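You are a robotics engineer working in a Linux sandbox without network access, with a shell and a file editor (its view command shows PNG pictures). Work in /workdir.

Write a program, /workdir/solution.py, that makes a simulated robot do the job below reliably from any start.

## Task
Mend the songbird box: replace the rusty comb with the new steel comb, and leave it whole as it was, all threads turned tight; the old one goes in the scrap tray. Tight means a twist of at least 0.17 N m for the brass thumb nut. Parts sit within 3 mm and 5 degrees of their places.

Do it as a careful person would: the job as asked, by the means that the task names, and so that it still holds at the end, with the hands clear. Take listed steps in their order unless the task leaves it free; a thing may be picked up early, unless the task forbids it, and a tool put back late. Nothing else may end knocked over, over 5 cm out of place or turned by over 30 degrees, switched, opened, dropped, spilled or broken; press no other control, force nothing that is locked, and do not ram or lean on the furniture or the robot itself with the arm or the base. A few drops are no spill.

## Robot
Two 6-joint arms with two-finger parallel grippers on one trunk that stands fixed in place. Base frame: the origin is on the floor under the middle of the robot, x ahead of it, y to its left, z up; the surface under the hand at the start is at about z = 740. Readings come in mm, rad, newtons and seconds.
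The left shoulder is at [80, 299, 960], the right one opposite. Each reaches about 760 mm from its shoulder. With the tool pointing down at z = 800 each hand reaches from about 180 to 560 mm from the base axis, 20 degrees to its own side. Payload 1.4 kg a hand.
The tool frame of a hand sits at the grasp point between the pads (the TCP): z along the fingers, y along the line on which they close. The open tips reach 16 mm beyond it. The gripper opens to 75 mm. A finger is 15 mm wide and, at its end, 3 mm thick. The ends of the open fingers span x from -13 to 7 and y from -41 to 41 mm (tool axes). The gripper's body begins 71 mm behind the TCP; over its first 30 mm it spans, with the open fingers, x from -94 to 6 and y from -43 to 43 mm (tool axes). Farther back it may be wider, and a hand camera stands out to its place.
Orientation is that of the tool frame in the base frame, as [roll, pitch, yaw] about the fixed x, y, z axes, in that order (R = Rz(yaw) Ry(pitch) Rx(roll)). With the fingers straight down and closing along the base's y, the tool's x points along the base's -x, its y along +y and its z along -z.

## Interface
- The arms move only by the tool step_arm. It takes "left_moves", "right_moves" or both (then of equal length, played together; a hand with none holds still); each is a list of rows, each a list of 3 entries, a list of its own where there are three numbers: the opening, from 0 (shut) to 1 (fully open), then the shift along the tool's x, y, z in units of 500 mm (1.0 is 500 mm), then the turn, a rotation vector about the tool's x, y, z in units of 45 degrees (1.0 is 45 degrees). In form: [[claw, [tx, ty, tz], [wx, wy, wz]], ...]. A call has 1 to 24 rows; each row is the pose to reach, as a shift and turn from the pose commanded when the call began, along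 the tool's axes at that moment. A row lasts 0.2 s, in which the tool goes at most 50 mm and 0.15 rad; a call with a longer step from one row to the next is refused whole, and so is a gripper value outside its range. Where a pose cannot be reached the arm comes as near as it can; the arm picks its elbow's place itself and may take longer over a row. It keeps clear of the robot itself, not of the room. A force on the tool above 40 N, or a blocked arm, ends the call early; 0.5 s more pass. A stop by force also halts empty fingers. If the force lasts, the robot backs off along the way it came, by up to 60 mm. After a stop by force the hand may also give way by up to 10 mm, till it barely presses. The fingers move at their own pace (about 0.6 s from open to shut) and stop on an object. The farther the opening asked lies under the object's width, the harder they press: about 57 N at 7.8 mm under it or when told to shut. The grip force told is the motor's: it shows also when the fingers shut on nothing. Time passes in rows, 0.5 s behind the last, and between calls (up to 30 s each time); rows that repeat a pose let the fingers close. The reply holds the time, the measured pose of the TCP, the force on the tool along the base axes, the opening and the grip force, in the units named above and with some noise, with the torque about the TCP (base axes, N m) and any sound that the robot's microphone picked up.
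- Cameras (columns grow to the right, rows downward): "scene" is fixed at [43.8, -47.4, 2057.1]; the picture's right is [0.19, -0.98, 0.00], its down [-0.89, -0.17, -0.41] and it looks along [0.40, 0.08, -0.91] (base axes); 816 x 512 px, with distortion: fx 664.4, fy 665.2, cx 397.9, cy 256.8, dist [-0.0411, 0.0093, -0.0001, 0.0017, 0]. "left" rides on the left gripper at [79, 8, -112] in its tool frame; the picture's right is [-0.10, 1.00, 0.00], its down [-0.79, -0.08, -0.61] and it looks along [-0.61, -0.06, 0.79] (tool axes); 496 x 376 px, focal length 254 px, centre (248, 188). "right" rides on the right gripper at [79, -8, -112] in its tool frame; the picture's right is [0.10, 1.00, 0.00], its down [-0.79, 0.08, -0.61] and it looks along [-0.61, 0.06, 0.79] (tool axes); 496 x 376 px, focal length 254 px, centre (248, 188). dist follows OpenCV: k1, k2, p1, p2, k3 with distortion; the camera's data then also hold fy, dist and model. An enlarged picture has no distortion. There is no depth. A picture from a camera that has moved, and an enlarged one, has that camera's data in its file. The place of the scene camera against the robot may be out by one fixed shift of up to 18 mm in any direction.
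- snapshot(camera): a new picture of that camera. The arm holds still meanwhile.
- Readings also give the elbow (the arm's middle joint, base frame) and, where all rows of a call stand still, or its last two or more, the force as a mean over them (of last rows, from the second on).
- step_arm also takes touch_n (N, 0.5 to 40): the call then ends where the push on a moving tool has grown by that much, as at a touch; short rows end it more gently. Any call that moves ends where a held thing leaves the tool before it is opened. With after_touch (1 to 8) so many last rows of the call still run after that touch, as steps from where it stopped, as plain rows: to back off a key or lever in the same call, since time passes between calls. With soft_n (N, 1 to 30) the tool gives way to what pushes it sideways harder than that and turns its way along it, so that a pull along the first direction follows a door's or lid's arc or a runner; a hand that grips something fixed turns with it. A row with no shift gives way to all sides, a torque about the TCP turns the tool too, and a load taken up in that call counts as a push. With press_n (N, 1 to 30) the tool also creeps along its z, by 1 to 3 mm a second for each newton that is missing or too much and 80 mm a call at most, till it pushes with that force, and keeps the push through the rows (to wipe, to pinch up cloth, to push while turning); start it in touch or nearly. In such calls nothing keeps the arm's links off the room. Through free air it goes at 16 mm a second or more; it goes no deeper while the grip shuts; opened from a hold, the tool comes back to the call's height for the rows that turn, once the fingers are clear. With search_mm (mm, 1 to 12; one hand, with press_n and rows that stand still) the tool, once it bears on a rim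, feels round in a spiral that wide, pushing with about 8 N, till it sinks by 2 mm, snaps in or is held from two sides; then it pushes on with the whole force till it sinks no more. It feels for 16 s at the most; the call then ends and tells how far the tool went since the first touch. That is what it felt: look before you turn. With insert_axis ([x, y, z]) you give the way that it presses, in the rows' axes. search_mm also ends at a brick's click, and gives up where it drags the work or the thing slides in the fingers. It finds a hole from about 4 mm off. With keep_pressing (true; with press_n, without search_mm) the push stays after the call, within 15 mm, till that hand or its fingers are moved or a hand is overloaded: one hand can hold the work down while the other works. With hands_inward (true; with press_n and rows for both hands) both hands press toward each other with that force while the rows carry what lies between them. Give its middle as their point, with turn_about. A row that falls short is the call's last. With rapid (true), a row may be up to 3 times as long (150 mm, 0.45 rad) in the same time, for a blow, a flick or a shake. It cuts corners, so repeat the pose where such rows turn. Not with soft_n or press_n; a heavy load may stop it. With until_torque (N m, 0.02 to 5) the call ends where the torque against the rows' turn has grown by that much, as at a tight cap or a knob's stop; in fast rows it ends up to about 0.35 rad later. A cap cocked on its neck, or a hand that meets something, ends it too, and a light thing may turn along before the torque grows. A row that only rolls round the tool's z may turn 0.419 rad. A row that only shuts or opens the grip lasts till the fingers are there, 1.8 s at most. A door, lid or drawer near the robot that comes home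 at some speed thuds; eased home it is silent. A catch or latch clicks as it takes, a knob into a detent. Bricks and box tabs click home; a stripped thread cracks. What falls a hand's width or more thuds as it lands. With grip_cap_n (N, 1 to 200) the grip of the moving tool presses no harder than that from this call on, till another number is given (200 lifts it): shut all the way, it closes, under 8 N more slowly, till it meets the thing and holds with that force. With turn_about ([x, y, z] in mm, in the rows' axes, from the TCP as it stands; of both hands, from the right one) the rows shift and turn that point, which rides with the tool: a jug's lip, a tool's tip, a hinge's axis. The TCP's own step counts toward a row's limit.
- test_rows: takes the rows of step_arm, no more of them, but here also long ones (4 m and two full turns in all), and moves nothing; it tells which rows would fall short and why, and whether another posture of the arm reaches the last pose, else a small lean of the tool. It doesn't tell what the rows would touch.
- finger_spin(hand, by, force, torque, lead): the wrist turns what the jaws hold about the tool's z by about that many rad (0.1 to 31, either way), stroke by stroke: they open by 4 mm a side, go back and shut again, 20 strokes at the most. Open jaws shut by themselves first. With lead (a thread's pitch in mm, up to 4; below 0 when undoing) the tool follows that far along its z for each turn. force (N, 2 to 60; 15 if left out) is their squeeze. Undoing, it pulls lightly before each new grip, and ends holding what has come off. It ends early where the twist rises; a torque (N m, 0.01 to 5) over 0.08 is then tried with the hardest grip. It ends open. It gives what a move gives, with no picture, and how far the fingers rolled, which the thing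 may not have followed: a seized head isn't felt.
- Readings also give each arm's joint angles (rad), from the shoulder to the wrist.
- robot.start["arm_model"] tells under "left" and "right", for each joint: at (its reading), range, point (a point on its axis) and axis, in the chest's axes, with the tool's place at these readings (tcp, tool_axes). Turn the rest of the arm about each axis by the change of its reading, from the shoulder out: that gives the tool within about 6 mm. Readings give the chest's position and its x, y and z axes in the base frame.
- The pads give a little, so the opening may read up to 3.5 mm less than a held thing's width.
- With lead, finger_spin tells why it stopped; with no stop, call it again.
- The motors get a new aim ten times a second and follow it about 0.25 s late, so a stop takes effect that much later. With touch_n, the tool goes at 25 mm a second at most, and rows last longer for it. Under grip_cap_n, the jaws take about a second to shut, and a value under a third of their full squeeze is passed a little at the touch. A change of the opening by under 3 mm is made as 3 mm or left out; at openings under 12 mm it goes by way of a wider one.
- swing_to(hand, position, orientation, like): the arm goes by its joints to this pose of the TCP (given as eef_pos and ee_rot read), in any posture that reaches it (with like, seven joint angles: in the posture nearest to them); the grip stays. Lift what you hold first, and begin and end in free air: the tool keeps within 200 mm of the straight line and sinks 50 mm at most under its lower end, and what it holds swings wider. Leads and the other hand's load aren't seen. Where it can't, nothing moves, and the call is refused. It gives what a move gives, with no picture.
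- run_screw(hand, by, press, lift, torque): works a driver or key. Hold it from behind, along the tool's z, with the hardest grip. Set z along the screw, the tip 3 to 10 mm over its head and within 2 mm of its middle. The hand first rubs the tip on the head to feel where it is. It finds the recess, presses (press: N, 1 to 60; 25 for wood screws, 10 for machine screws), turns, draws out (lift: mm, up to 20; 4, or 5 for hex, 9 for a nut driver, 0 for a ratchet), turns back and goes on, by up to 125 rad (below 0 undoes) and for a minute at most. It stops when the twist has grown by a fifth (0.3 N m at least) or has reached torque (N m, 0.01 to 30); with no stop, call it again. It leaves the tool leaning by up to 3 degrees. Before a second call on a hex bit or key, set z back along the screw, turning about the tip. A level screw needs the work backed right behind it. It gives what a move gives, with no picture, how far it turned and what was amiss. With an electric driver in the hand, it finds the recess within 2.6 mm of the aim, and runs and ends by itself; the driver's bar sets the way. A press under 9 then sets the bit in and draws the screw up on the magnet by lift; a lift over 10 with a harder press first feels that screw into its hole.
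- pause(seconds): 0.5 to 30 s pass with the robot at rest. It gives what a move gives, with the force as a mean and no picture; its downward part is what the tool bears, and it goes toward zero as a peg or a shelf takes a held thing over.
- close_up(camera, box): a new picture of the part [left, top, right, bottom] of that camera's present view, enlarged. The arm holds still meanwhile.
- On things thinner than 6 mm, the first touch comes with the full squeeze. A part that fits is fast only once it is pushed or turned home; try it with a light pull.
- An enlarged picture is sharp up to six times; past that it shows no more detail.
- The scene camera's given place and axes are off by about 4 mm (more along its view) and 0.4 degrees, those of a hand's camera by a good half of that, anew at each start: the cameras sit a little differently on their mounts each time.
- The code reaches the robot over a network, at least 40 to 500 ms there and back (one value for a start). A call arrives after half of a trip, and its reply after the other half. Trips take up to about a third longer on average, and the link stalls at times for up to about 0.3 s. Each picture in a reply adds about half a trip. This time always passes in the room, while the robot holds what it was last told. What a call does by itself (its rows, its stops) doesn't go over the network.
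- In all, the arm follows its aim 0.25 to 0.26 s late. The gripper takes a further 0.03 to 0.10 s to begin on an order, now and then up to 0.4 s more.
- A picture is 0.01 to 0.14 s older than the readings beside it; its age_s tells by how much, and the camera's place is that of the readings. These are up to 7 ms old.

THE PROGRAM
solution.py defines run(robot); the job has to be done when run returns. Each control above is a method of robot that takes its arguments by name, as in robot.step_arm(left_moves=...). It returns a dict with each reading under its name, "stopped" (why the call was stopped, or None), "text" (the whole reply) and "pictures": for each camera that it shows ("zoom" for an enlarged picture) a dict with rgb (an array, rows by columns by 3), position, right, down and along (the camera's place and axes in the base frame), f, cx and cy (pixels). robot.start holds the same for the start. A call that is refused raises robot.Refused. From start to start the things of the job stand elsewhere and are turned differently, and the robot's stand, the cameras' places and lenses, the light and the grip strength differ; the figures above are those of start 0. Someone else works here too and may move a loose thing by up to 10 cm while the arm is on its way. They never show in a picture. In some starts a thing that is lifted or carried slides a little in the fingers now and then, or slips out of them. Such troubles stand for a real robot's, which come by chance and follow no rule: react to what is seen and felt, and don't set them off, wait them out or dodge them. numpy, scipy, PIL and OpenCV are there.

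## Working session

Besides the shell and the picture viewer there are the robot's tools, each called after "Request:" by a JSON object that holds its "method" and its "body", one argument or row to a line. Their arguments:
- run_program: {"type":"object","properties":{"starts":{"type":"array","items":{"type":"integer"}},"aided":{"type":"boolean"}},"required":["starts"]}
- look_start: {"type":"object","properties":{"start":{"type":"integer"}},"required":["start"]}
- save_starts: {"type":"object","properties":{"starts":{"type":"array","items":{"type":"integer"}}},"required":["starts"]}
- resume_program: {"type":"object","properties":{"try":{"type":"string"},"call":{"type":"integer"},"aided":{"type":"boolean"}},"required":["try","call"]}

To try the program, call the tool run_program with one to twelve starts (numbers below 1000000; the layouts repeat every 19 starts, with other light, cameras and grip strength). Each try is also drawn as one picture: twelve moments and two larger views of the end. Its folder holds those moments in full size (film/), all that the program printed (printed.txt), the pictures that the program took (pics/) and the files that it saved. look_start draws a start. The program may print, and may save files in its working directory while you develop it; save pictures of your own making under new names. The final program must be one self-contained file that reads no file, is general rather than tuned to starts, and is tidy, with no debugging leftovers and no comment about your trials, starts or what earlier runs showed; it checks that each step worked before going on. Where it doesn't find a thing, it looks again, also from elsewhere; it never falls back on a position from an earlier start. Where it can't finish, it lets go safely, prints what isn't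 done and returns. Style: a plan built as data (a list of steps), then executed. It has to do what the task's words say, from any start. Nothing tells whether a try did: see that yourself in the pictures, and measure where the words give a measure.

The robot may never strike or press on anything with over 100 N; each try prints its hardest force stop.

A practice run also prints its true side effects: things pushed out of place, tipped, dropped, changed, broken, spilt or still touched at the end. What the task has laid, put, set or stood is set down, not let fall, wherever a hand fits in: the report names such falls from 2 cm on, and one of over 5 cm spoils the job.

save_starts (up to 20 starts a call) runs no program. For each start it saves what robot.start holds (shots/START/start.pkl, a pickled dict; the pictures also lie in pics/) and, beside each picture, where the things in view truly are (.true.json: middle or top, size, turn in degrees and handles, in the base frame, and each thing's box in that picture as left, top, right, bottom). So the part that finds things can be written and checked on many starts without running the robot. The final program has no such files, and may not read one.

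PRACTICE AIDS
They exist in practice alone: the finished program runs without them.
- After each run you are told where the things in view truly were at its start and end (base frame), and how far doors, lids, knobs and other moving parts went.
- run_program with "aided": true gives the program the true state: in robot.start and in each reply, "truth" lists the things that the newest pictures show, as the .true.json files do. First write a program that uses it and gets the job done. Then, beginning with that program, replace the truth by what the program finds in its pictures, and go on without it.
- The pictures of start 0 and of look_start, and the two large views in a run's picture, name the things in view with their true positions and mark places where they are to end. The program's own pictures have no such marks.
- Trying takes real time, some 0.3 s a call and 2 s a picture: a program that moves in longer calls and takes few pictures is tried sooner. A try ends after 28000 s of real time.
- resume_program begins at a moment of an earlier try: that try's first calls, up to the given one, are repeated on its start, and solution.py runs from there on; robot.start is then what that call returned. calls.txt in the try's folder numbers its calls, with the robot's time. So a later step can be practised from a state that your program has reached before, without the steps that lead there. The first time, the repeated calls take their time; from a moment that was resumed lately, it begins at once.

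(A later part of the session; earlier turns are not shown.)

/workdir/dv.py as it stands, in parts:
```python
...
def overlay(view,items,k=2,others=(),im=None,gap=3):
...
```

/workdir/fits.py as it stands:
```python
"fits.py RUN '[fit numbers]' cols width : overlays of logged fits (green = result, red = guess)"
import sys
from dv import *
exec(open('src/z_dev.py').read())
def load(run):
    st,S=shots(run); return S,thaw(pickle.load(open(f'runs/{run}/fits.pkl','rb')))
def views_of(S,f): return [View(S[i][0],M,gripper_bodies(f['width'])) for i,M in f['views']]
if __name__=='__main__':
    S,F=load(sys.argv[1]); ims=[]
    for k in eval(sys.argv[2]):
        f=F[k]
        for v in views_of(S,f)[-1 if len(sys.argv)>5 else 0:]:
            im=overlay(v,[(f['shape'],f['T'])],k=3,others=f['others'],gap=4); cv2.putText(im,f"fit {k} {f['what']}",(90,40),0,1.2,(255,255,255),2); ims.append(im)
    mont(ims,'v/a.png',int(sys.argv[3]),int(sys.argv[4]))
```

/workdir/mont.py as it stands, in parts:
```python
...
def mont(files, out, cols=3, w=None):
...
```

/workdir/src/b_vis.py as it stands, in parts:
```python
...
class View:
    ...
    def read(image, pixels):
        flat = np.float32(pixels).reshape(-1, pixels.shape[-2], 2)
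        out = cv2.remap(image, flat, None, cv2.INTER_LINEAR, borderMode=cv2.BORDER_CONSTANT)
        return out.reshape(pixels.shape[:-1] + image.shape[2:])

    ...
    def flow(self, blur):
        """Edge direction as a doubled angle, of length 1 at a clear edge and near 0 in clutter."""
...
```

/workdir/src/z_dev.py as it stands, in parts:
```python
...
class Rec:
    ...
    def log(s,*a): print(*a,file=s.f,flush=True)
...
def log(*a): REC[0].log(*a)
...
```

Request:
{"method": "run_program", "body": {
  "starts": [106,107,108,109,110,111,112,113]
}}

```text
start 106: the program ran to its end; ended at 492 s after 525 calls; force stops 0; side effects: none; picture: runs/024_start106/film.png
truly, at the start (base frame, mm): songbird box middle [530.0, 190.0, 800.0], turned -90.0 degrees; steel comb middle [642.0, 402.0, 758.0], turned 101.0 degrees; walnut cover middle [530.0, 190.0, 808.0], turned -90.0 degrees; clear dome middle [530.0, 190.0, 882.0], turned -90.0 degrees; yellow bird middle [530.0, 194.0, 871.0], turned -90.0 degrees; scrap tray top [593.0, -24.0, 744.0], turned -99.0 degrees; scrap tray middle [593.0, -24.0, 751.0], turned -99.0 degrees
truly, at the end (base frame, mm): songbird box middle [530.0, 190.0, 800.0], turned -90.0 degrees; steel comb middle [642.0, 402.0, 758.0], turned 101.0 degrees; clamp bar middle [530.0, 246.0, 798.0], turned -90.0 degrees; walnut cover middle [355.0, 418.0, 782.0], turned -67.0 degrees; clear dome middle [378.0, 151.0, 788.0], turned -87.0 degrees; brass thumb nut middle [503.0, 246.0, 810.0], turned -90.0 degrees; brass thumb nut middle [557.0, 246.0, 810.0], turned -90.0 degrees; yellow bird middle [402.0, 269.0, 760.0], turned -6.0 degrees; rusty comb middle [530.0, 235.0, 787.0], turned -90.0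 degrees; scrap tray top [593.0, -24.0, 744.0], turned -99.0 degrees; spares board middle [632.0, 410.0, 746.0], turned -93.0 degrees
take the near nut off: the near nut is not on its stud
take the near nut off: the near nut is nowhere to be seen
take the near nut off: the near nut is nowhere to be seen
take the near nut off: the near nut is nowhere to be seen
take the near nut off: the near nut is nowhere to be seen
take the near nut off: the near nut is nowhere to be seen
NOT DONE take the near nut off

start 107: the program ran to its end; ended at 1041 s after 644 calls; force stops 0; side effects: none; picture: runs/024_start107/film.png
truly, at the start (base frame, mm): songbird box middle [480.0, 240.0, 800.0], turned -90.0 degrees; steel comb middle [583.0, 485.0, 752.0], turned 157.0 degrees; walnut cover middle [480.0, 240.0, 808.0], turned -90.0 degrees; clear dome middle [480.0, 240.0, 882.0], turned -90.0 degrees; yellow bird middle [480.0, 244.0, 871.0], turned -90.0 degrees; scrap tray top [557.0, 21.0, 744.0], turned -79.0 degrees; scrap tray middle [557.0, 21.0, 751.0], turned -79.0 degrees; spares board middle [527.0, 449.0, 746.0], turned -104.0 degrees
truly, at the end (base frame, mm): songbird box middle [480.0, 240.0, 800.0], turned -90.0 degrees; walnut cover middle [479.0, 241.0, 808.0], turned -90.0 degrees; clear dome middle [480.0, 241.0, 882.0], turned -90.0 degrees; yellow bird middle [480.0, 244.0, 871.0], turned -87.0 degrees; rusty comb middle [555.0, 20.0, 750.0], turned -120.0 degrees; scrap tray top [557.0, 21.0, 744.0], turned -79.0 degrees; spares board middle [522.0, 449.0, 746.0], turned -103.0 degrees
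put the steel comb on: the steel comb slipped out of the fingers
turn the far nut on tight: the far nut is not where it was
turn the near nut on tight: the near nut slipped out of the fingers
done

start 108: the program ran to its end; ended at 1205 s after 616 calls; force stops 0; side effects: none; picture: runs/024_start108/film.png
truly, at the start (base frame, mm): songbird box middle [530.0, 140.0, 800.0], turned -90.0 degrees; steel comb middle [576.0, 364.0, 756.0], turned -18.0 degrees; walnut cover middle [530.0, 140.0, 808.0], turned -90.0 degrees; clear dome middle [530.0, 140.0, 882.0], turned -90.0 degrees; yellow bird middle [530.0, 144.0, 871.0], turned -90.0 degrees; scrap tray top [605.0, -73.0, 744.0], turned -76.0 degrees; scrap tray middle [605.0, -73.0, 751.0], turned -76.0 degrees; spares board middle [615.0, 370.0, 746.0], turned -98.0 degrees
truly, at the end (base frame, mm): songbird box middle [530.0, 141.0, 800.0], turned -90.0 degrees; walnut cover middle [528.0, 140.0, 808.0], turned -90.0 degrees; clear dome middle [529.0, 140.0, 882.0], turned -90.0 degrees; yellow bird middle [530.0, 145.0, 871.0], turned -89.0 degrees; rusty comb middle [607.0, -78.0, 750.0], turned -110.0 degrees; scrap tray top [605.0, -73.0, 744.0], turned -76.0 degrees; spares board middle [615.0, 370.0, 746.0], turned -98.0 degrees
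take the bird off: the fingers missed the bird
put the cover on: the cover slipped out of the fingers
done

start 109: the program ran to its end; ended at 868 s after 405 calls; force stops 0; side effects: none; picture: runs/024_start109/film.png
truly, at the start (base frame, mm): songbird box middle [530.0, 190.0, 800.0], turned -90.0 degrees; steel comb middle [595.0, 500.0, 752.0], turned -114.0 degrees; walnut cover middle [530.0, 190.0, 808.0], turned -90.0 degrees; clear dome middle [530.0, 190.0, 882.0], turned -90.0 degrees; yellow bird middle [530.0, 194.0, 871.0], turned -90.0 degrees; scrap tray top [607.0, 1.0, 744.0], turned -90.0 degrees; scrap tray middle [607.0, 1.0, 751.0], turned -90.0 degrees
truly, at the end (base frame, mm): songbird box middle [530.0, 190.0, 800.0], turned -90.0 degrees; steel comb middle [595.0, 500.0, 752.0], turned -114.0 degrees; walnut cover middle [530.0, 190.0, 808.0], turned -90.0 degrees; clear dome middle [530.0, 190.0, 882.0], turned -90.0 degrees; yellow bird middle [530.0, 194.0, 871.0], turned -90.0 degrees; scrap tray top [607.0, 1.0, 744.0], turned -90.0 degrees; spares board middle [615.0, 448.0, 746.0], turned -76.0 degrees
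find the box: the box is nowhere to be seen
find the box: the box is nowhere to be seen
find the box: the box is nowhere to be seen
find the box: the box is nowhere to be seen
find the box: the box is nowhere to be seen
find the box: the box is nowhere to be seen
NOT DONE find the box

start 110: the program ran to its end; ended at 1360 s after 740 calls; force stops 0; side effects: none; picture: runs/024_start110/film.png
truly, at the start (base frame, mm): songbird box middle [530.0, 190.0, 800.0], turned -90.0 degrees; steel comb middle [579.0, 433.0, 756.0], turned 45.0 degrees; walnut cover middle [530.0, 190.0, 808.0], turned -90.0 degrees; clear dome middle [530.0, 190.0, 882.0], turned -90.0 degrees; yellow bird middle [530.0, 194.0, 871.0], turned -90.0 degrees; scrap tray top [622.0, 15.0, 744.0], turned -93.0 degrees; scrap tray middle [622.0, 15.0, 751.0], turned -93.0 degrees
truly, at the end (base frame, mm): songbird box middle [530.0, 190.0, 800.0], turned -90.0 degrees; walnut cover middle [530.0, 191.0, 808.0], turned -89.0 degrees; clear dome middle [531.0, 191.0, 882.0], turned -90.0 degrees; yellow bird middle [530.0, 194.0, 871.0], turned -88.0 degrees; rusty comb middle [622.0, 13.0, 750.0], turned -100.0 degrees; scrap tray top [622.0, 15.0, 744.0], turned -93.0 degrees; spares board middle [609.0, 444.0, 746.0], turned -77.0 degrees
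find the box: the box is nowhere to be seen
put the bar on: the bar is not where it was
done

start 111: the program ran to its end; ended at 623 s after 376 calls; force stops 0; side effects: none; picture: runs/024_start111/film.png
truly, at the start (base frame, mm): songbird box middle [480.0, 190.0, 800.0], turned -90.0 degrees; steel comb middle [531.0, 407.0, 757.0], turned -36.0 degrees; walnut cover middle [480.0, 190.0, 808.0], turned -90.0 degrees; clear dome middle [480.0, 190.0, 882.0], turned -90.0 degrees; yellow bird middle [480.0, 194.0, 871.0], turned -90.0 degrees; scrap tray top [546.0, -18.0, 744.0], turned -80.0 degrees; scrap tray middle [546.0, -18.0, 751.0], turned -80.0 degrees; spares board middle [569.0, 423.0, 746.0], turned -99.0 degrees
truly, at the end (base frame, mm): songbird box middle [480.0, 190.0, 800.0], turned -90.0 degrees; steel comb middle [531.0, 407.0, 757.0], turned -36.0 degrees; walnut cover middle [480.0, 190.0, 808.0], turned -90.0 degrees; clear dome middle [480.0, 190.0, 882.0], turned -90.0 degrees; yellow bird middle [480.0, 194.0, 871.0], turned -90.0 degrees; scrap tray top [546.0, -18.0, 744.0], turned -80.0 degrees; spares board middle [569.0, 423.0, 746.0], turned -99.0 degrees
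find the box: the box is nowhere to be seen
find the box: the box is nowhere to be seen
find the box: the box is nowhere to be seen
find the box: the box is nowhere to be seen
find the box: the box is nowhere to be seen
find the box: the box is nowhere to be seen
NOT DONE find the box

start 112: the program ran to its end; ended at 758 s after 463 calls; force stops 0; side effects: none; picture: runs/024_start112/film.png
truly, at the start (base frame, mm): songbird box middle [530.0, 190.0, 800.0], turned -90.0 degrees; steel comb middle [682.0, 463.0, 749.0], turned 78.0 degrees; walnut cover middle [530.0, 190.0, 808.0], turned -90.0 degrees; clear dome middle [530.0, 190.0, 882.0], turned -90.0 degrees; yellow bird middle [530.0, 194.0, 871.0], turned -90.0 degrees; scrap tray top [608.0, -25.0, 744.0], turned -90.0 degrees; scrap tray middle [608.0, -25.0, 751.0], turned -90.0 degrees; spares board middle [586.0, 442.0, 746.0], turned -55.0 degrees
truly, at the end (base frame, mm): songbird box middle [530.0, 190.0, 800.0], turned -90.0 degrees; steel comb middle [682.0, 463.0, 749.0], turned 78.0 degrees; walnut cover middle [530.0, 190.0, 808.0], turned -90.0 degrees; clear dome middle [529.0, 190.0, 882.0], turned -90.0 degrees; yellow bird middle [530.0, 194.0, 871.0], turned -90.0 degrees; spares board middle [586.0, 442.0, 746.0], turned -55.0 degrees
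find the box: the box is nowhere to be seen
find the box: the box is nowhere to be seen
find the box: the box is nowhere to be seen
find the box: the box is nowhere to be seen
find the box: the box is nowhere to be seen
find the box: the box is nowhere to be seen
NOT DONE find the box

start 113: the program ran to its end; ended at 1042 s after 617 calls; force stops 0; side effects: none; picture: runs/024_start113/film.png
truly, at the start (base frame, mm): songbird box middle [530.0, 190.0, 800.0], turned -90.0 degrees; steel comb middle [592.0, 410.0, 758.0], turned 157.0 degrees; walnut cover middle [530.0, 190.0, 808.0], turned -90.0 degrees; clear dome middle [530.0, 190.0, 882.0], turned -90.0 degrees; yellow bird middle [530.0, 194.0, 871.0], turned -90.0 degrees; scrap tray top [615.0, -23.0, 744.0], turned -87.0 degrees; scrap tray middle [615.0, -23.0, 751.0], turned -87.0 degrees
truly, at the end (base frame, mm): songbird box middle [530.0, 191.0, 800.0], turned -90.0 degrees; walnut cover middle [529.0, 191.0, 808.0], turned -90.0 degrees; clear dome middle [530.0, 191.0, 882.0], turned -89.0 degrees; yellow bird middle [530.0, 194.0, 871.0], turned -88.0 degrees; rusty comb middle [614.0, -23.0, 750.0], turned -107.0 degrees; scrap tray top [615.0, -23.0, 744.0], turned -87.0 degrees; spares board middle [625.0, 429.0, 746.0], turned -85.0 degrees
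done
```

```bash
cd /workdir; python summ.py 024 12; grep -v '^#' runs/024_start109/dbg.txt | cut -c1-120 | head -24
```

```text
024_start106 7r445 at call 445 real 625s cpu 82s:  pop@-2.9
  [4] sight dome fit12 pic[40] share=0.44 n=139 d=[ 0.01  0.48  1.53 -0.25 -0.16  0.05]
  [6] sight box fit21 pic[54, 55] share=0.44 n=1323 d=[-0.19  0.61 -0.12  0.12 -0.05 -0.  ]
  [7] !! TROUBLE take the near nut off the near nut is not on its stud
  [7r141] !! TROUBLE take the near nut off the near nut is nowhere to be seen
  [7r217] !! TROUBLE take the near nut off the near nut is nowhere to be seen
  [7r293] !! TROUBLE take the near nut off the near nut is nowhere to be seen
  [7r369] !! TROUBLE take the near nut off the near nut is nowhere to be seen
  [7r445] !! TROUBLE take the near nut off the near nut is nowhere to be seen
024_start107 19 at call 644 real 1860s cpu 74s: en pop@-2.7 T0.26/0.34 T0.07 T0.08 T0.21/0.35 snap@13.9
  [11] #287 15r  t=462 p=[267.5, 396.6, 787.1] w=0.0 stopped in row 15 (left hand): the held thing left the tool; the commanded pose is now the measured one
  [11] !! TROUBLE put the steel comb on the steel comb slipped out of the fingers
  [13] sight far nut fit86 pic[132] share=0.05 n=321 d=[-0.92 -0.23 -0.01 -0.01  0.03  0.  ]
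  [13] !! TROUBLE turn the far nut on tight the far nut is not where it was
  [14] #450 24r  t=734 p=[336.9, 212.2, 872.8] w=0.0 stopped in row 4 (left hand): the held thing left the tool; the commanded pose is now the measured one
  [14] !! TROUBLE turn the near nut on tight the near nut slipped out of the fingers
024_start108 19 at call 616 real 2028s cpu 75s: en pop@-2.0 T0.22/0.26/0.34 T0.23/0.31/0.36 snap@11.1
  [5] !! TROUBLE take the bird off the fingers missed the bird
  [8] sight far nut fit51 pic[88] share=0.39 n=252 d=[-0.66  2.7   1.6  -0.05 -0.01  0.04]
  [9] inspect bar fit56 pic[96] share=0.91 n=134 d=[-2.64  0.38  1.83  0.26  2.06 -0.38]
  [13] sight box fit91 pic[135, 136] share=0.47 n=1317 d=[-0.21  0.3   0.3  -0.03  0.11  0.01]
  [14] sight box fit109 pic[163, 164] share=0.47 n=1609 d=[-0.79 -0.52 -0.1   0.02 -0.11 -0.11]
  [15] #506 2r  t=1014 p=[372.6, 393.1, 851.2] w=0.0 stopped in row 2 (left hand): the held thing left the tool; the commanded pose is now the measured one
  [15] !! TROUBLE put the cover on the cover slipped out of the fingers
  [17] sight dome fit132 pic[191] share=0.46 n=103 d=[ 0.1  -0.32  0.68 -0.09  0.03  0.  ]
  [17] sight dome fit133 pic[192] share=0.44 n=139 d=[ 0.08  0.43  0.25 -0.01  0.01  0.01]
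024_start109 1r333 at call 333 real 920s cpu 212s:
  [1] !! TROUBLE find the box the box is nowhere to be seen
  [1r66] #122 17r  t=262 p=[173.7, -217.5, 995.5] w=0.0 left hand out of reach, approached as far as the arm can: row 14 (row 14: the arm would meet the other arm; short by 16.0 mm and 0.017 rad) | t
  [1r66] !! TROUBLE find the box the box is nowhere to be seen
  [1r134] !! TROUBLE find the box the box is nowhere to be seen
  [1r200] !! TROUBLE find the box the box is nowhere to be seen
  [1r267] !! TROUBLE find the box the box is nowhere to be seen
  [1r333] !! TROUBLE find the box the box is nowhere to be seen
024_start110 19 at call 740 real 2255s cpu 139s: e pop@-1.3 T0.24/0.28/0.2/0.06/0.28/0.31/0.42 T0.22/0.29/0.35 snap@10.0
  [1] !! TROUBLE find the box the box is nowhere to be seen
  [5] inspect bird fit16 pic[101] share=0.46 n=226 d=[-0.3  -0.77  0.48 -0.09 -0.09 -0.4 ]
  [7] inspect near nut fit35 pic[133] share=0.91 n=213 d=[-0.04  1.    2.57  0.39  0.05  0.  ]
  [12] sight bar fit79 pic[193] share=0.10 n=230 d=[ 1.08 -1.33  0.36 -0.04 -0.05 -0.08]
  [12] !! TROUBLE put the bar on the bar is not where it was
  [12r446] inspect bar fit84 pic[200] share=0.86 n=137 d=[ 2.78 -0.16 -2.28 -0.42 -2.16 -0.07]
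  [13] sight box fit97 pic[213, 214] share=0.47 n=1313 d=[0.73 0.29 0.16 0.09 0.   0.18]
  [14] sight box fit111 pic[233, 234] share=0.46 n=1497 d=[ 0.08  0.06  0.34 -0.03 -0.21  0.21]
  [14] sight box fit112 pic[235, 236] share=0.46 n=1495 d=[ 0.18  0.43 -0.35  0.23 -0.19  0.07]
  [14] sight box fit113 pic[237, 238] share=0.47 n=1521 d=[-0.18  0.52 -0.51  0.22 -0.17  0.05]
  [14] sight box fit114 pic[239, 240] share=0.47 n=1455 d=[-0.57 -1.15 -0.95  0.21 -0.07 -0.08]
  [14] sight box fit115 pic[241, 242] share=0.47 n=1656 d=[-0.65 -0.27 -0.24 -0.01 -0.12 -0.03]
024_start111 1r311 at call 311 real 754s cpu 203s:
  [1] !! TROUBLE find the box the box is nowhere to be seen
  [1r65] !! TROUBLE find the box the box is nowhere to be seen
  [1r127] !! TROUBLE find the box the box is nowhere to be seen
  [1r188] !! TROUBLE find the box the box is nowhere to be seen
  [1r249] !! TROUBLE find the box the box is nowhere to be seen
  [1r311] !! TROUBLE find the box the box is nowhere to be seen
024_start112 1r380 at call 380 real 901s cpu 252s:
  [1] !! TROUBLE find the box the box is nowhere to be seen
  [1r79] !! TROUBLE find the box the box is nowhere to be seen
  [1r154] !! TROUBLE find the box the box is nowhere to be seen
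  [1r231] !! TROUBLE find the box the box is nowhere to be seen
  [1r307] !! TROUBLE find the box the box is nowhere to be seen
  [1r380] !! TROUBLE find the box the box is nowhere to be seen
024_start113 19 at call 617 real 1861s cpu 80s: en pop@-1.0 T0.18/0.31/0.23/0.06/0.26/0.34 T0.28/0.21/0.04/0.24/0.38 snap@9.9
  [4] sight dome fit12 pic[22] share=0.47 n=143 d=[ 0.62  0.29  1.76 -0.22 -0.16  0.04]
  [8] inspect far nut fit46 pic[80] share=0.86 n=218 d=[ 0.05  0.2   3.08  0.24 -0.08 -0.  ]
  [13] sight box fit92 pic[133, 134] share=0.46 n=1385 d=[ 2.03  2.2   1.2   0.1  -0.04 -0.12]
  [13] sight box fit94 pic[135, 136] share=0.44 n=1294 d=[-1.02 -0.76 -0.91 -0.1   0.09  0.07]
  [13] sight box fit95 pic[137, 138] share=0.44 n=1326 d=[-0.43  0.07 -0.31 -0.05 -0.1   0.02]
  [13] sight box fit96 pic[139, 140] share=0.43 n=1330 d=[-0.06  0.24 -0.41  0.06 -0.11 -0.  ]
  [13] sight box fit97 pic[141, 142] share=0.46 n=1349 d=[-0.46  0.42 -0.42  0.04 -0.17  0.05]
  [13] sight box fit98 pic[143, 144] share=0.46 n=1349 d=[-0.91  0.87 -1.98  0.11  0.01 -0.07]
  [13] sight box fit99 pic[145, 146] share=0.44 n=1830 d=[-0.77 -0.04 -1.09 -0.16 -0.06 -0.29]
  [14] sight box fit105 pic[151, 152] share=0.47 n=1387 d=[-0.41  0.47 -1.25  0.39  0.29 -0.26]
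  [14] sight box fit107 pic[153, 154] share=0.37 n=1308 d=[-0.04 -0.72 -0.41 -0.04  0.09 -0.07]
  [14] sight box fit108 pic[155, 156] share=0.45 n=1437 d=[-0.51 -0.24 -1.26  0.14  0.29 -0.29]
== step 0 at call 0 real 0s cpu 0s: get the arms and the hand's camera ready
  learn_camera None fit0 pic[0, 1] share=0.76 n=469 d=[-0.15 -0.08  0.71  0.1  -0.09 -0.04]
== step 1 at call 6 real 11s cpu 1s: find the box
    guess True (509,189,740,0|0) -> (520,181,728,-0|3) 0.59 579
    guess True (519,189,740,69|0) -> (524,181,729,65|2) 0.34 488
    guess True (509,189,740,-62|0) -> (521,180,731,-65|3) 0.34 564
    guess True (509,189,740,28|0) -> (520,181,729,0|3) 0.56 580
    guess True (748,319,740,14|0) -> (773,313,712,8|3) 0.31 511
    guess True (748,339,740,-83|0) -> (774,340,739,-83|2) 0.32 569
    guess True (748,329,740,-14|0) -> (742,334,738,-4|5) 0.31 653
    guess True (748,309,740,69|0) -> (780,316,732,78|1) 0.20 555
    guess True (728,449,740,-83|0) -> (749,455,743,-82|5) 0.34 619
    guess True (708,498,740,0|0) -> (729,484,722,8|5) 0.25 601
    guess True (708,429,740,-28|0) -> (721,431,731,-29|2) 0.14 624
    guess True (698,508,740,-69|0) -> (750,456,743,-82|5) 0.34 615
    guess True (578,329,740,83|0) -> (576,328,747,86|2) 0.22 594
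    guess True (598,299,740,7|0) -> (617,299,724,4|3) 0.21 500
    guess True (647,329,740,-83|0) -> (708,329,767,-83|4) 0.28 448
    guess True (588,339,740,-14|0) -> (625,345,715,-1|2) 0.16 533
    guess True (558,28,740,-28|0) -> (583,13,730,-28|3) 0.17 545
    guess True (578,77,740,14|0) -> (565,169,680,9|7) 0.27 603
    guess True (588,37,740,55|0) -> (630,-12,821,53|8) 0.20 477
    guess True (568,77,740,-69|0) -> (558,163,686,-64|6) 0.21 598
    guess True (539,177,740,-7|0) -> (520,181,729,-0|3) 0.56 645
```

```bash
cd /workdir && awk '/== step 7 /,/== step 7r141/' runs/024_start106/dbg.txt | cut -c1-150; python - <<'E'
from fits import *
S,F=load('024_start106')
k=[i for i,f in enumerate(F) if f['what']=='box'][-4:]
ims=[]
for i in k:
    f=F[i]; v=views_of(S,f)[-1]
    ims.append(overlay(v,[(f['shape'],f['T'])],k=2,others=f['others'],gap=5))
mont(ims,'v/a.png',2,800)
E
```

```text
== step 7 at call 123 real 274s cpu 33s: take the near nut off
#124 18r  t=192 p=[504.6, 245.1, 872.2] F=[0.1, -0.5, 0.0] Tz=0.01 w=36.2 
  sight box fit25 pic[59, 60] share=0.54 n=2199 d=[-0.86  0.48  0.07  0.1  -0.33 -0.04]
#127 4r  t=195 p=[505.2, 244.8, 843.2] F=[0.8, 0.0, 0.9] Tz=0.0 w=36.2 
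  sight box fit26 pic[61, 62] share=0.55 n=2125 d=[ 0.05 -0.11 -0.25  0.04 -0.06 -0.  ]
#130 4r  t=198 p=[505.3, 244.8, 827.2] F=[-0.4, 0.4, 1.2] Tz=-0.03 w=36.2 
  sight box fit27 pic[63, 64] share=0.52 n=2063 d=[ 0.01  0.05  0.03  0.01  0.01 -0.02]
#133 2r  t=201 p=[504.2, 244.6, 824.1] F=[-0.2, 0.1, 0.6] Tz=-0.02 w=36.2 
#134 2r  t=202 p=[502.0, 245.0, 821.9] F=[0.1, 0.4, -0.2] Tz=-0.02 w=36.2 
#135 2r  t=203 p=[501.9, 245.0, 821.9] F=[1.9, 0.6, 0.0] Tz=-0.03 w=36.2 
#136 6r  t=205 p=[505.6, 241.0, 824.3] F=[5.8, -0.7, -0.7] Tz=0.02 w=36.2 
  sight box fit28 pic[65, 66] share=0.48 n=1576 d=[-0.6   0.89  0.81 -0.09 -0.45 -0.07]
    gauge near nut share 0.54 n 298 [-0.07 -0.02  0.16 -0.    0.   -0.  ]
    nut height 0.16
#139 12r  t=210 p=[506.5, 245.0, 824.3] F=[-0.4, -0.6, -0.6] Tz=0.02 w=36.2 
  sight box fit29 pic[67, 68] share=0.51 n=1797 d=[-0.87 -0.33 -0.17 -0.04  0.   -0.2 ]
    gauge near nut share 0.36 n 296 [ 0.01  0.06 -0.49 -0.01  0.   -0.  ]
!! TROUBLE take the near nut off the near nut is not on its stud
== step 7r141 at call 141 real 306s cpu 40s: recover
```

View /workdir/v/a.png

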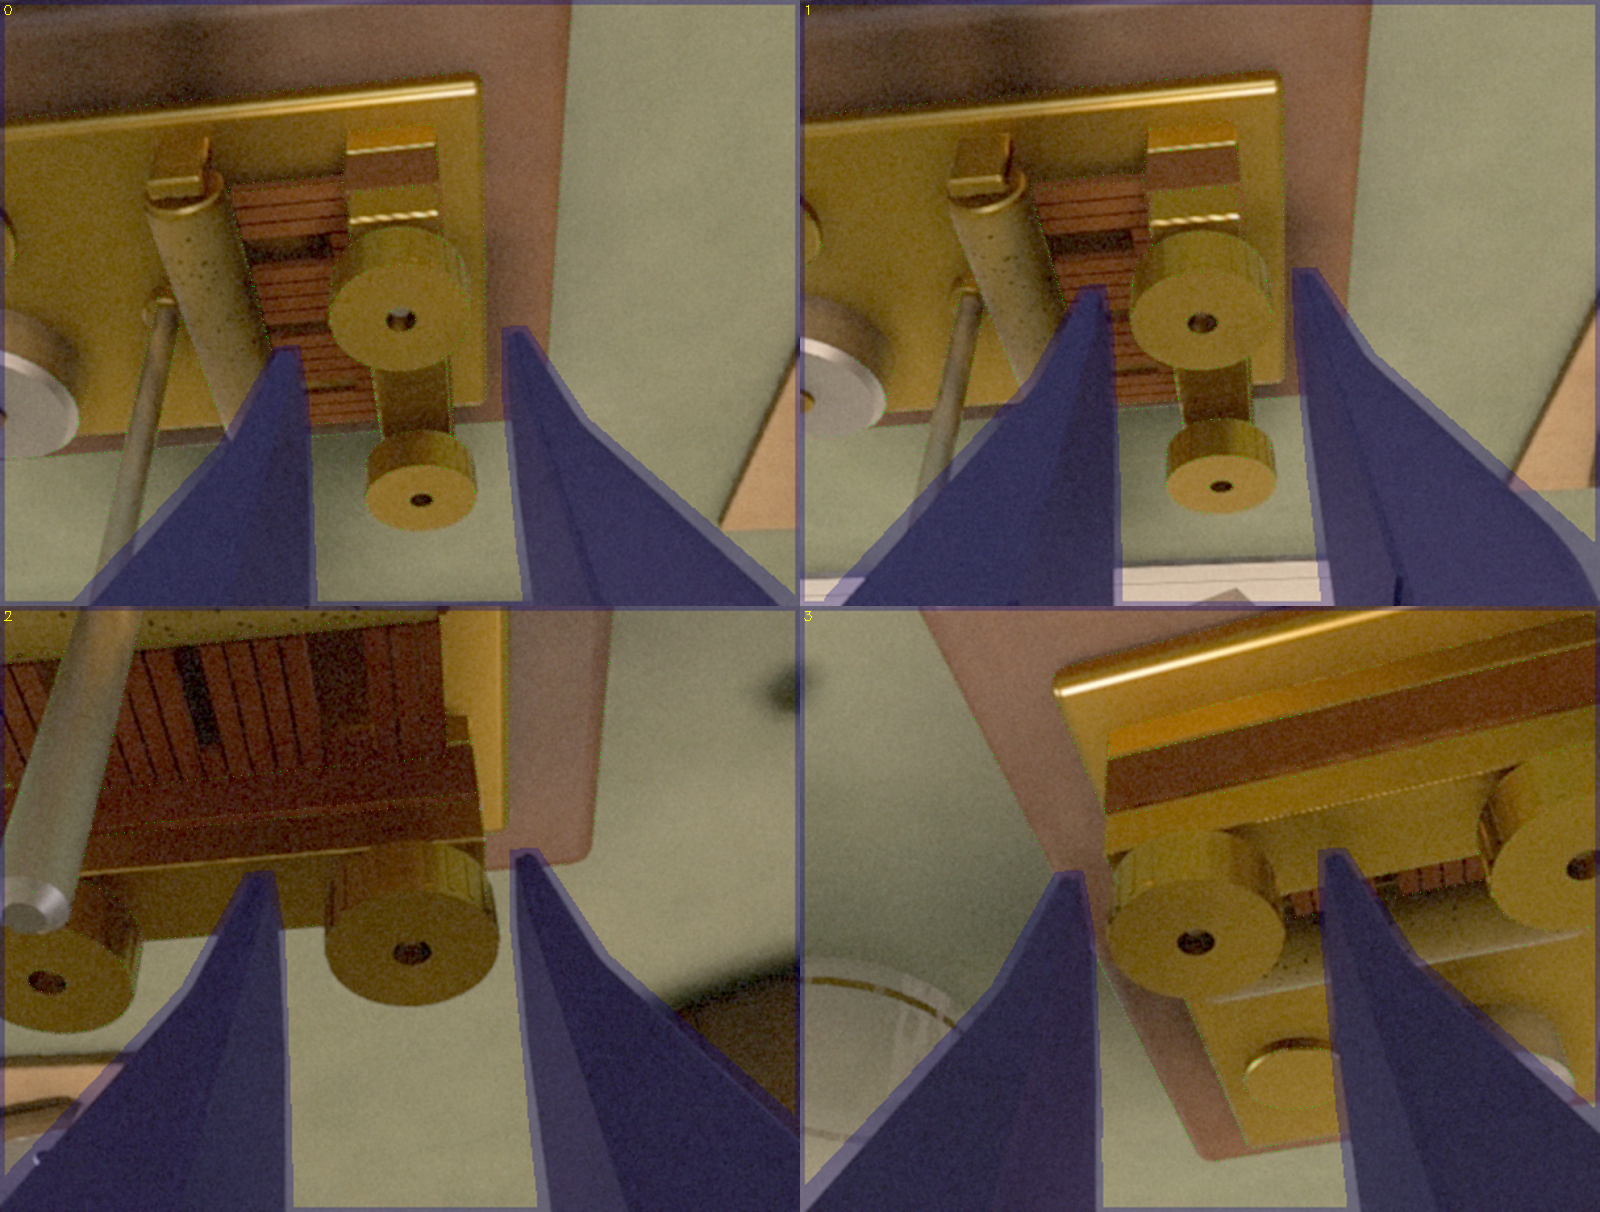

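```bash
cd /workdir && f=runs/024_start107/dbg.txt; grep -B7 -A13 'steel comb slipped' $f | cut -c1-135 | grep -v tray_spot; echo ...; grep -B8 -A12 'near nut slipped' $f | cut -c1-135;  echo ...; f=runs/024_start108/dbg.txt; grep -B7 -A12 'cover slipped' $f | cut -c1-135; echo ...; grep -B10 -A1 'missed the bird' $f | cut -c1-135
```

```text
#283 4r  t=451 p=[586.4, 474.7, 781.4] F=[-2.9, -0.7, -2.4] Tz=0.01 w=17.0 
#284 2r  t=452 p=[586.3, 474.7, 780.6] F=[2.7, 0.8, -2.4] Tz=0.04 w=17.0 
  inspect steel comb fit66 pic[108] share=0.71 n=370 d=[ 0.42  0.19  0.23 -0.01 -0.11 -0.07]
  parking -> (270,390,740,113|0) hand -67 0.1s
#286 24r  t=458 p=[365.0, 469.0, 899.9] F=[5.8, 2.2, -1.3] Tz=0.1 w=17.0 
#287 15r  t=462 p=[267.5, 396.6, 787.1] F=[-0.1, -0.6, 1.5] Tz=-0.02 w=0.0 stopped in row 15 (left hand): the held thing left the tool;
#288 3r  t=463 p=[267.3, 396.7, 787.2] F=[0.3, 0.0, -0.2] Tz=0.02 w=0.0 
!! TROUBLE put the steel comb on the steel comb slipped out of the fingers
== step 11r288 at call 288 real 739s cpu 35s: recover
#289 2r  t=464 p=[267.3, 396.7, 787.2] F=[-0.3, 0.9, 0.2] Tz=0.01 w=0.0 
#290 3r  t=465 p=[267.2, 396.7, 787.2] F=[-0.2, -0.0, -0.1] Tz=0.0 w=28.1 
#291 9r  t=467 p=[266.7, 395.8, 845.7] F=[0.6, 0.5, -0.8] Tz=0.01 w=28.1 
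#292 19r  t=472 p=[223.2, 392.1, 990.9] F=[0.4, 1.0, -0.6] Tz=0.03 w=0.0 
    guess False (260,396,746,102|0) -> (263,394,739,101|1) 0.74 324
#295 14r  t=478 p=[231.0, 405.3, 847.2] F=[0.4, -0.8, 0.3] Tz=0.01 w=0.0 
    guess False (256,396,746,102|0) -> (264,394,739,101|0) 0.71 377
  sight steel comb fit67 pic[111] share=0.78 n=377 d=[-0.06 -0.28 -0.34 -0.08  0.11 -0.08]
#297 19r  t=483 p=[259.3, 390.8, 804.1] F=[-0.1, 0.7, 0.5] Tz=0.0 w=29.9 
  sight steel comb fit68 pic[112] share=0.71 n=461 d=[-1.18  0.41 -0.43  0.39 -0.11 -0.07]
#299 4r  t=485 p=[259.5, 389.2, 774.2] F=[1.1, 0.2, 0.9] Tz=-0.07 w=29.9 
  sight steel comb fit69 pic[113] share=0.72 n=464 d=[-0.09  0.03 -0.28  0.14  0.05 -0.1 ]
...
#444 2r  t=727 p=[340.9, 213.9, 758.7] F=[1.9, -2.0, 0.7] Tz=0.06 w=37.0 
#445 2r  t=728 p=[340.9, 213.8, 758.7] F=[0.9, -0.3, -0.2] Tz=0.04 w=37.0 
#446 3r  t=729 p=[340.3, 213.7, 759.0] F=[-0.7, -0.3, 0.0] Tz=0.06 w=23.0 
#447 6r  t=731 p=[337.4, 213.5, 769.7] F=[0.6, 0.2, -1.8] Tz=0.04 w=23.0 
#448 3r  t=732 p=[337.7, 213.2, 781.4] F=[0.7, 0.0, -1.6] Tz=-0.03 w=23.0 
  inspect near nut fit104 pic[157] share=0.83 n=211 d=[-0.07 -0.29  0.34  0.45 -0.01  0.  ]
#450 24r  t=734 p=[336.9, 212.2, 872.8] F=[-0.7, 1.2, -3.2] Tz=-0.08 w=0.0 stopped in row 4 (left hand): the held thing left the tool; 
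#451 3r  t=735 p=[336.9, 212.6, 872.6] F=[-0.1, -0.2, 0.1] Tz=0.0 w=0.0 
!! TROUBLE turn the near nut on tight the near nut slipped out of the fingers
== step 14r451 at call 451 real 1246s cpu 53s: recover
#452 2r  t=736 p=[336.9, 212.6, 872.6] F=[-0.4, 0.5, -0.7] Tz=-0.01 w=0.0 
#453 3r  t=737 p=[336.9, 212.7, 872.6] F=[0.2, 0.1, 0.0] Tz=-0.01 w=28.1 
#454 9r  t=740 p=[336.2, 213.1, 929.7] F=[-1.0, 1.1, -1.4] Tz=-0.01 w=28.1 
#455 7r  t=742 p=[285.5, 245.7, 982.3] F=[-0.3, -1.0, -0.8] Tz=0.05 w=0.0 
    guess True (359,172,740,0|0) -> (359,172,740,-0|0) 0.64 192
#458 9r  t=744 p=[332.4, 177.8, 828.4] F=[-2.8, 3.2, 0.5] Tz=-0.05 w=0.0 
    guess True (357,170,740,0|0) -> (358,170,738,0|0) 0.50 192
#460 9r  t=747 p=[287.8, 259.6, 965.0] F=[0.6, -0.7, -0.7] Tz=0.02 w=0.0 
    guess True (359,172,740,0|0) -> (358,172,739,0|0) 0.62 191
#463 8r  t=749 p=[330.8, 178.2, 827.0] F=[0.8, -0.3, 1.0] Tz=0.0 w=0.0 
    guess True (356,170,740,0|0) -> (357,170,739,0|0) 0.41 192
...
#501 2r  t=1006 p=[372.8, 393.5, 828.6] F=[-1.7, 0.0, 1.2] Tz=0.02 w=43.8 
#502 2r  t=1007 p=[374.6, 394.4, 829.2] F=[-1.8, 0.0, -0.2] Tz=0.01 w=43.8 
#503 3r  t=1008 p=[375.0, 394.4, 829.5] F=[-1.5, -0.3, 0.0] Tz=0.0 w=31.4 
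#504 5r  t=1010 p=[367.8, 391.6, 834.5] F=[0.2, 0.5, -4.4] Tz=-0.03 w=31.4 
#505 5r  t=1012 p=[367.3, 391.1, 842.5] F=[-0.2, 0.3, -3.7] Tz=-0.03 w=31.4 
#506 2r  t=1014 p=[372.6, 393.1, 851.2] F=[-0.3, -0.9, -1.9] Tz=0.01 w=0.0 stopped in row 2 (left hand): the held thing left the tool; 
#507 3r  t=1015 p=[372.5, 393.0, 851.0] F=[0.0, -0.4, 0.2] Tz=-0.01 w=0.0 
!! TROUBLE put the cover on the cover slipped out of the fingers
== step 15r507 at call 507 real 1698s cpu 65s: recover
#508 2r  t=1016 p=[372.5, 393.0, 851.0] F=[0.8, -0.8, -0.6] Tz=0.04 w=0.0 
#509 3r  t=1018 p=[372.5, 393.0, 851.0] F=[0.0, 0.1, 0.0] Tz=-0.03 w=28.2 
#510 9r  t=1020 p=[371.5, 392.4, 908.8] F=[-0.1, 0.3, -0.8] Tz=0.01 w=28.2 
#511 8r  t=1023 p=[289.7, 386.0, 974.8] F=[0.6, -0.7, -1.5] Tz=0.03 w=0.0 
    guess True (356,390,740,21|0) -> (358,390,739,18|0) 0.68 639
#514 8r  t=1028 p=[281.1, 420.5, 937.1] F=[2.5, 1.1, 1.1] Tz=0.0 w=0.0 
    guess True (353,394,740,21|0) -> (358,391,738,18|0) 0.60 675
    guess True (353,394,740,-48|0) -> (359,390,739,-47|0) 0.37 671
    guess True (353,394,740,83|0) -> (359,390,739,83|0) 0.37 573
    guess True (353,394,740,-7|0) -> (358,391,738,18|0) 0.59 674
  sight cover fit113 pic[170] share=0.63 n=675 d=[ 0.01 -0.   -2.25  0.47  0.07 -0.01]
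...
== step 5 at call 49 real 118s cpu 10s: take the bird off
#50 24r  t=102 p=[524.5, 134.4, 947.2] F=[-5.0, 0.9, -1.8] Tz=0.07 w=31.0 
#51 4r  t=104 p=[533.4, 143.2, 948.1] F=[-3.3, 0.3, -0.9] Tz=0.0 w=31.0 
  sight box fit13 pic[23, 24] share=0.64 n=1275 d=[-0.95 -1.32 -0.96 -0.15 -0.09  0.07]
#54 4r  t=107 p=[532.4, 142.5, 911.5] F=[3.5, -1.4, 0.6] Tz=-0.01 w=31.0 
  sight box fit14 pic[25, 26] share=0.63 n=1530 d=[-0.63 -0.98  0.56 -0.12 -0.07 -0.06]
#57 7r  t=110 p=[533.2, 142.1, 872.6] F=[0.6, -0.4, 0.3] Tz=-0.01 w=31.0 
  sight box fit15 pic[27, 28] share=0.61 n=1476 d=[-0.44 -0.63 -0.39  0.04 -0.04 -0.03]
#60 2r  t=113 p=[533.4, 141.3, 870.8] F=[1.7, -0.3, 0.7] Tz=0.01 w=31.0 
#61 3r  t=115 p=[532.3, 140.9, 868.9] F=[2.9, -0.7, 0.3] Tz=0.0 w=29.4 
!! TROUBLE take the bird off the fingers missed the bird
== step 5r61 at call 61 real 137s cpu 11s: recover
```

```bash
cd /workdir && cat > t9.py <<'E'
from fits import *
for d in sorted(glob.glob('runs/02[14]_start*')):
    run=d[5:]; S,F=load(run)
    b=[f for f in F if f['what']=='box' and len(f['views'])==2][:12]
    if not b: continue
    g=[];sh=[]
    for f in b[::3]:
        vs=views_of(S,f)
        for v in vs: v.flow(0)
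        g.append([v.grain for v in vs])
    L=open(d+'/dbg.txt').read(); sh=[float(x) for x in re.findall(r'sight box .*share=([\d.]+)',L)]; gs=[float(x) for x in re.findall(r'gauge .* nut share ([\d.]+)',L)]
    print(run,np.round(np.mean(g,0)*1000,1),'box share med %.2f min %.2f'%(np.median(sh),min(sh)),'nut min %.2f'%min(gs or [0]),'mean',S[20][0]['rgb'].mean().round())
E
python t9.py; grep -h "left the tool" -B1 runs/024_start107/dbg.txt | head -3 | cut -c1-100; python - <<'E'
import pickle
L=pickle.load(open('/workdir/runs/024_start107/log.pkl','rb'))
for n in (287,450):
    print(L[n][2]['text'][:500]); print([[round(v*500) for v in r[1]] for r in L[n][1]['left_moves']])
E
```

```text
021_start102 [26.3 25.2] box share med 0.59 min 0.45 nut min 0.41 mean 66.0
021_start103 [18.  17.2] box share med 0.59 min 0.48 nut min 0.37 mean 72.0
021_start104 [29.3 28.6] box share med 0.58 min 0.47 nut min 0.37 mean 84.0
021_start105 [16.7 14.2] box share med 0.68 min 0.51 nut min 0.60 mean 77.0
024_start106 [34.6 37.1] box share med 0.54 min 0.44 nut min 0.36 mean 58.0
024_start107 [31.8 29.7] box share med 0.64 min 0.49 nut min 0.50 mean 71.0
024_start108 [25.  25.2] box share med 0.62 min 0.47 nut min 0.46 mean 78.0
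024_start110 [23.9 26.2] box share med 0.63 min 0.46 nut min 0.49 mean 66.0
024_start113 [29.9 26.6] box share med 0.56 min 0.37 nut min 0.42 mean 61.0
#286 24r  t=458 p=[365.0, 469.0, 899.9] F=[5.8, 2.2, -1.3] Tz=0.1 w=17.0 
#287 15r  t=462 p=[267.5, 396.6, 787.1] F=[-0.1, -0.6, 1.5] Tz=-0.02 w=0.0 stopped in row 15 (left h
--
t: 461.5
left_eef_pos: [267.5, 396.6, 787.1]
left_ee_rot: [3.128, 0.527, 1.928]
left_contact_force: [-0.1, -0.6, 1.5]
left_ft_torque: [0.03, 0.06, -0.02]
left_gripper_width: 0.0
left_finger_force: 42.6
left_joint angles: [-0.632, 0.229, 0.0, 2.44, 0.614, 1.061, -1.878]
left_elbow: [125.0, 347.0, 1217.1]
right_eef_pos: [280.1, -330.4, 1000.0]
right_ee_rot: [3.136, 0.0, 3.138]
right_contact_force: [-0.1, -0.1, -0.8]
right_ft_torque: [-0.02, -0.03, -0.02]
right_gripper_width: 75.0
right_finger_forc
[[7, -8, 1], [14, -17, 3], [21, -25, 5], [27, -34, 7], [33, -44, 10], [38, -54, 13], [43, -64, 16], [48, -74, 20], [52, -84, 23], [56, -95, 27], [59, -106, 31], [64, -104, 60], [69, -101, 89], [74, -98, 118], [74, -98, 118]]
t: 733.6
left_eef_pos: [336.9, 212.2, 872.8]
left_ee_rot: [-3.133, 0.199, 2.812]
left_contact_force: [-0.7, 1.2, -3.2]
left_ft_torque: [-0.09, -0.05, -0.08]
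left_gripper_width: 0.0
left_finger_force: 42.6
left_joint angles: [0.302, 0.14, 0.0, 2.1, 0.705, 1.555, -0.028]
left_elbow: [114.0, 282.9, 1220.9]
right_eef_pos: [280.1, -330.4, 1000.0]
right_ee_rot: [3.136, 0.0, 3.138]
right_contact_force: [0.3, 1.5, 0.1]
right_ft_torque: [0.0, -0.03, 0.02]
right_gripper_width: 75.0
right_finger_force: 0.0
[[-6, 0, -30], [-12, -1, -60], [-18, -1, -90], [-20, 1, -90], [-22, 3, -90], [-25, 5, -90], [-27, 7, -90], [-30, 10, -90], [-33, 12, -90], [-36, 15, -90], [-39, 18, -89], [-42, 21, -89], [-45, 24, -89], [-48, 27, -88], [-51, 30, -88], [-54, 34, -87], [-57, 38, -86], [-61, 42, -86], [-64, 46, -85], [-67, 50, -84], [-70, 55, -83], [-73, 60, -82], [-76, 64, -81], [-79, 70, -80]]
```

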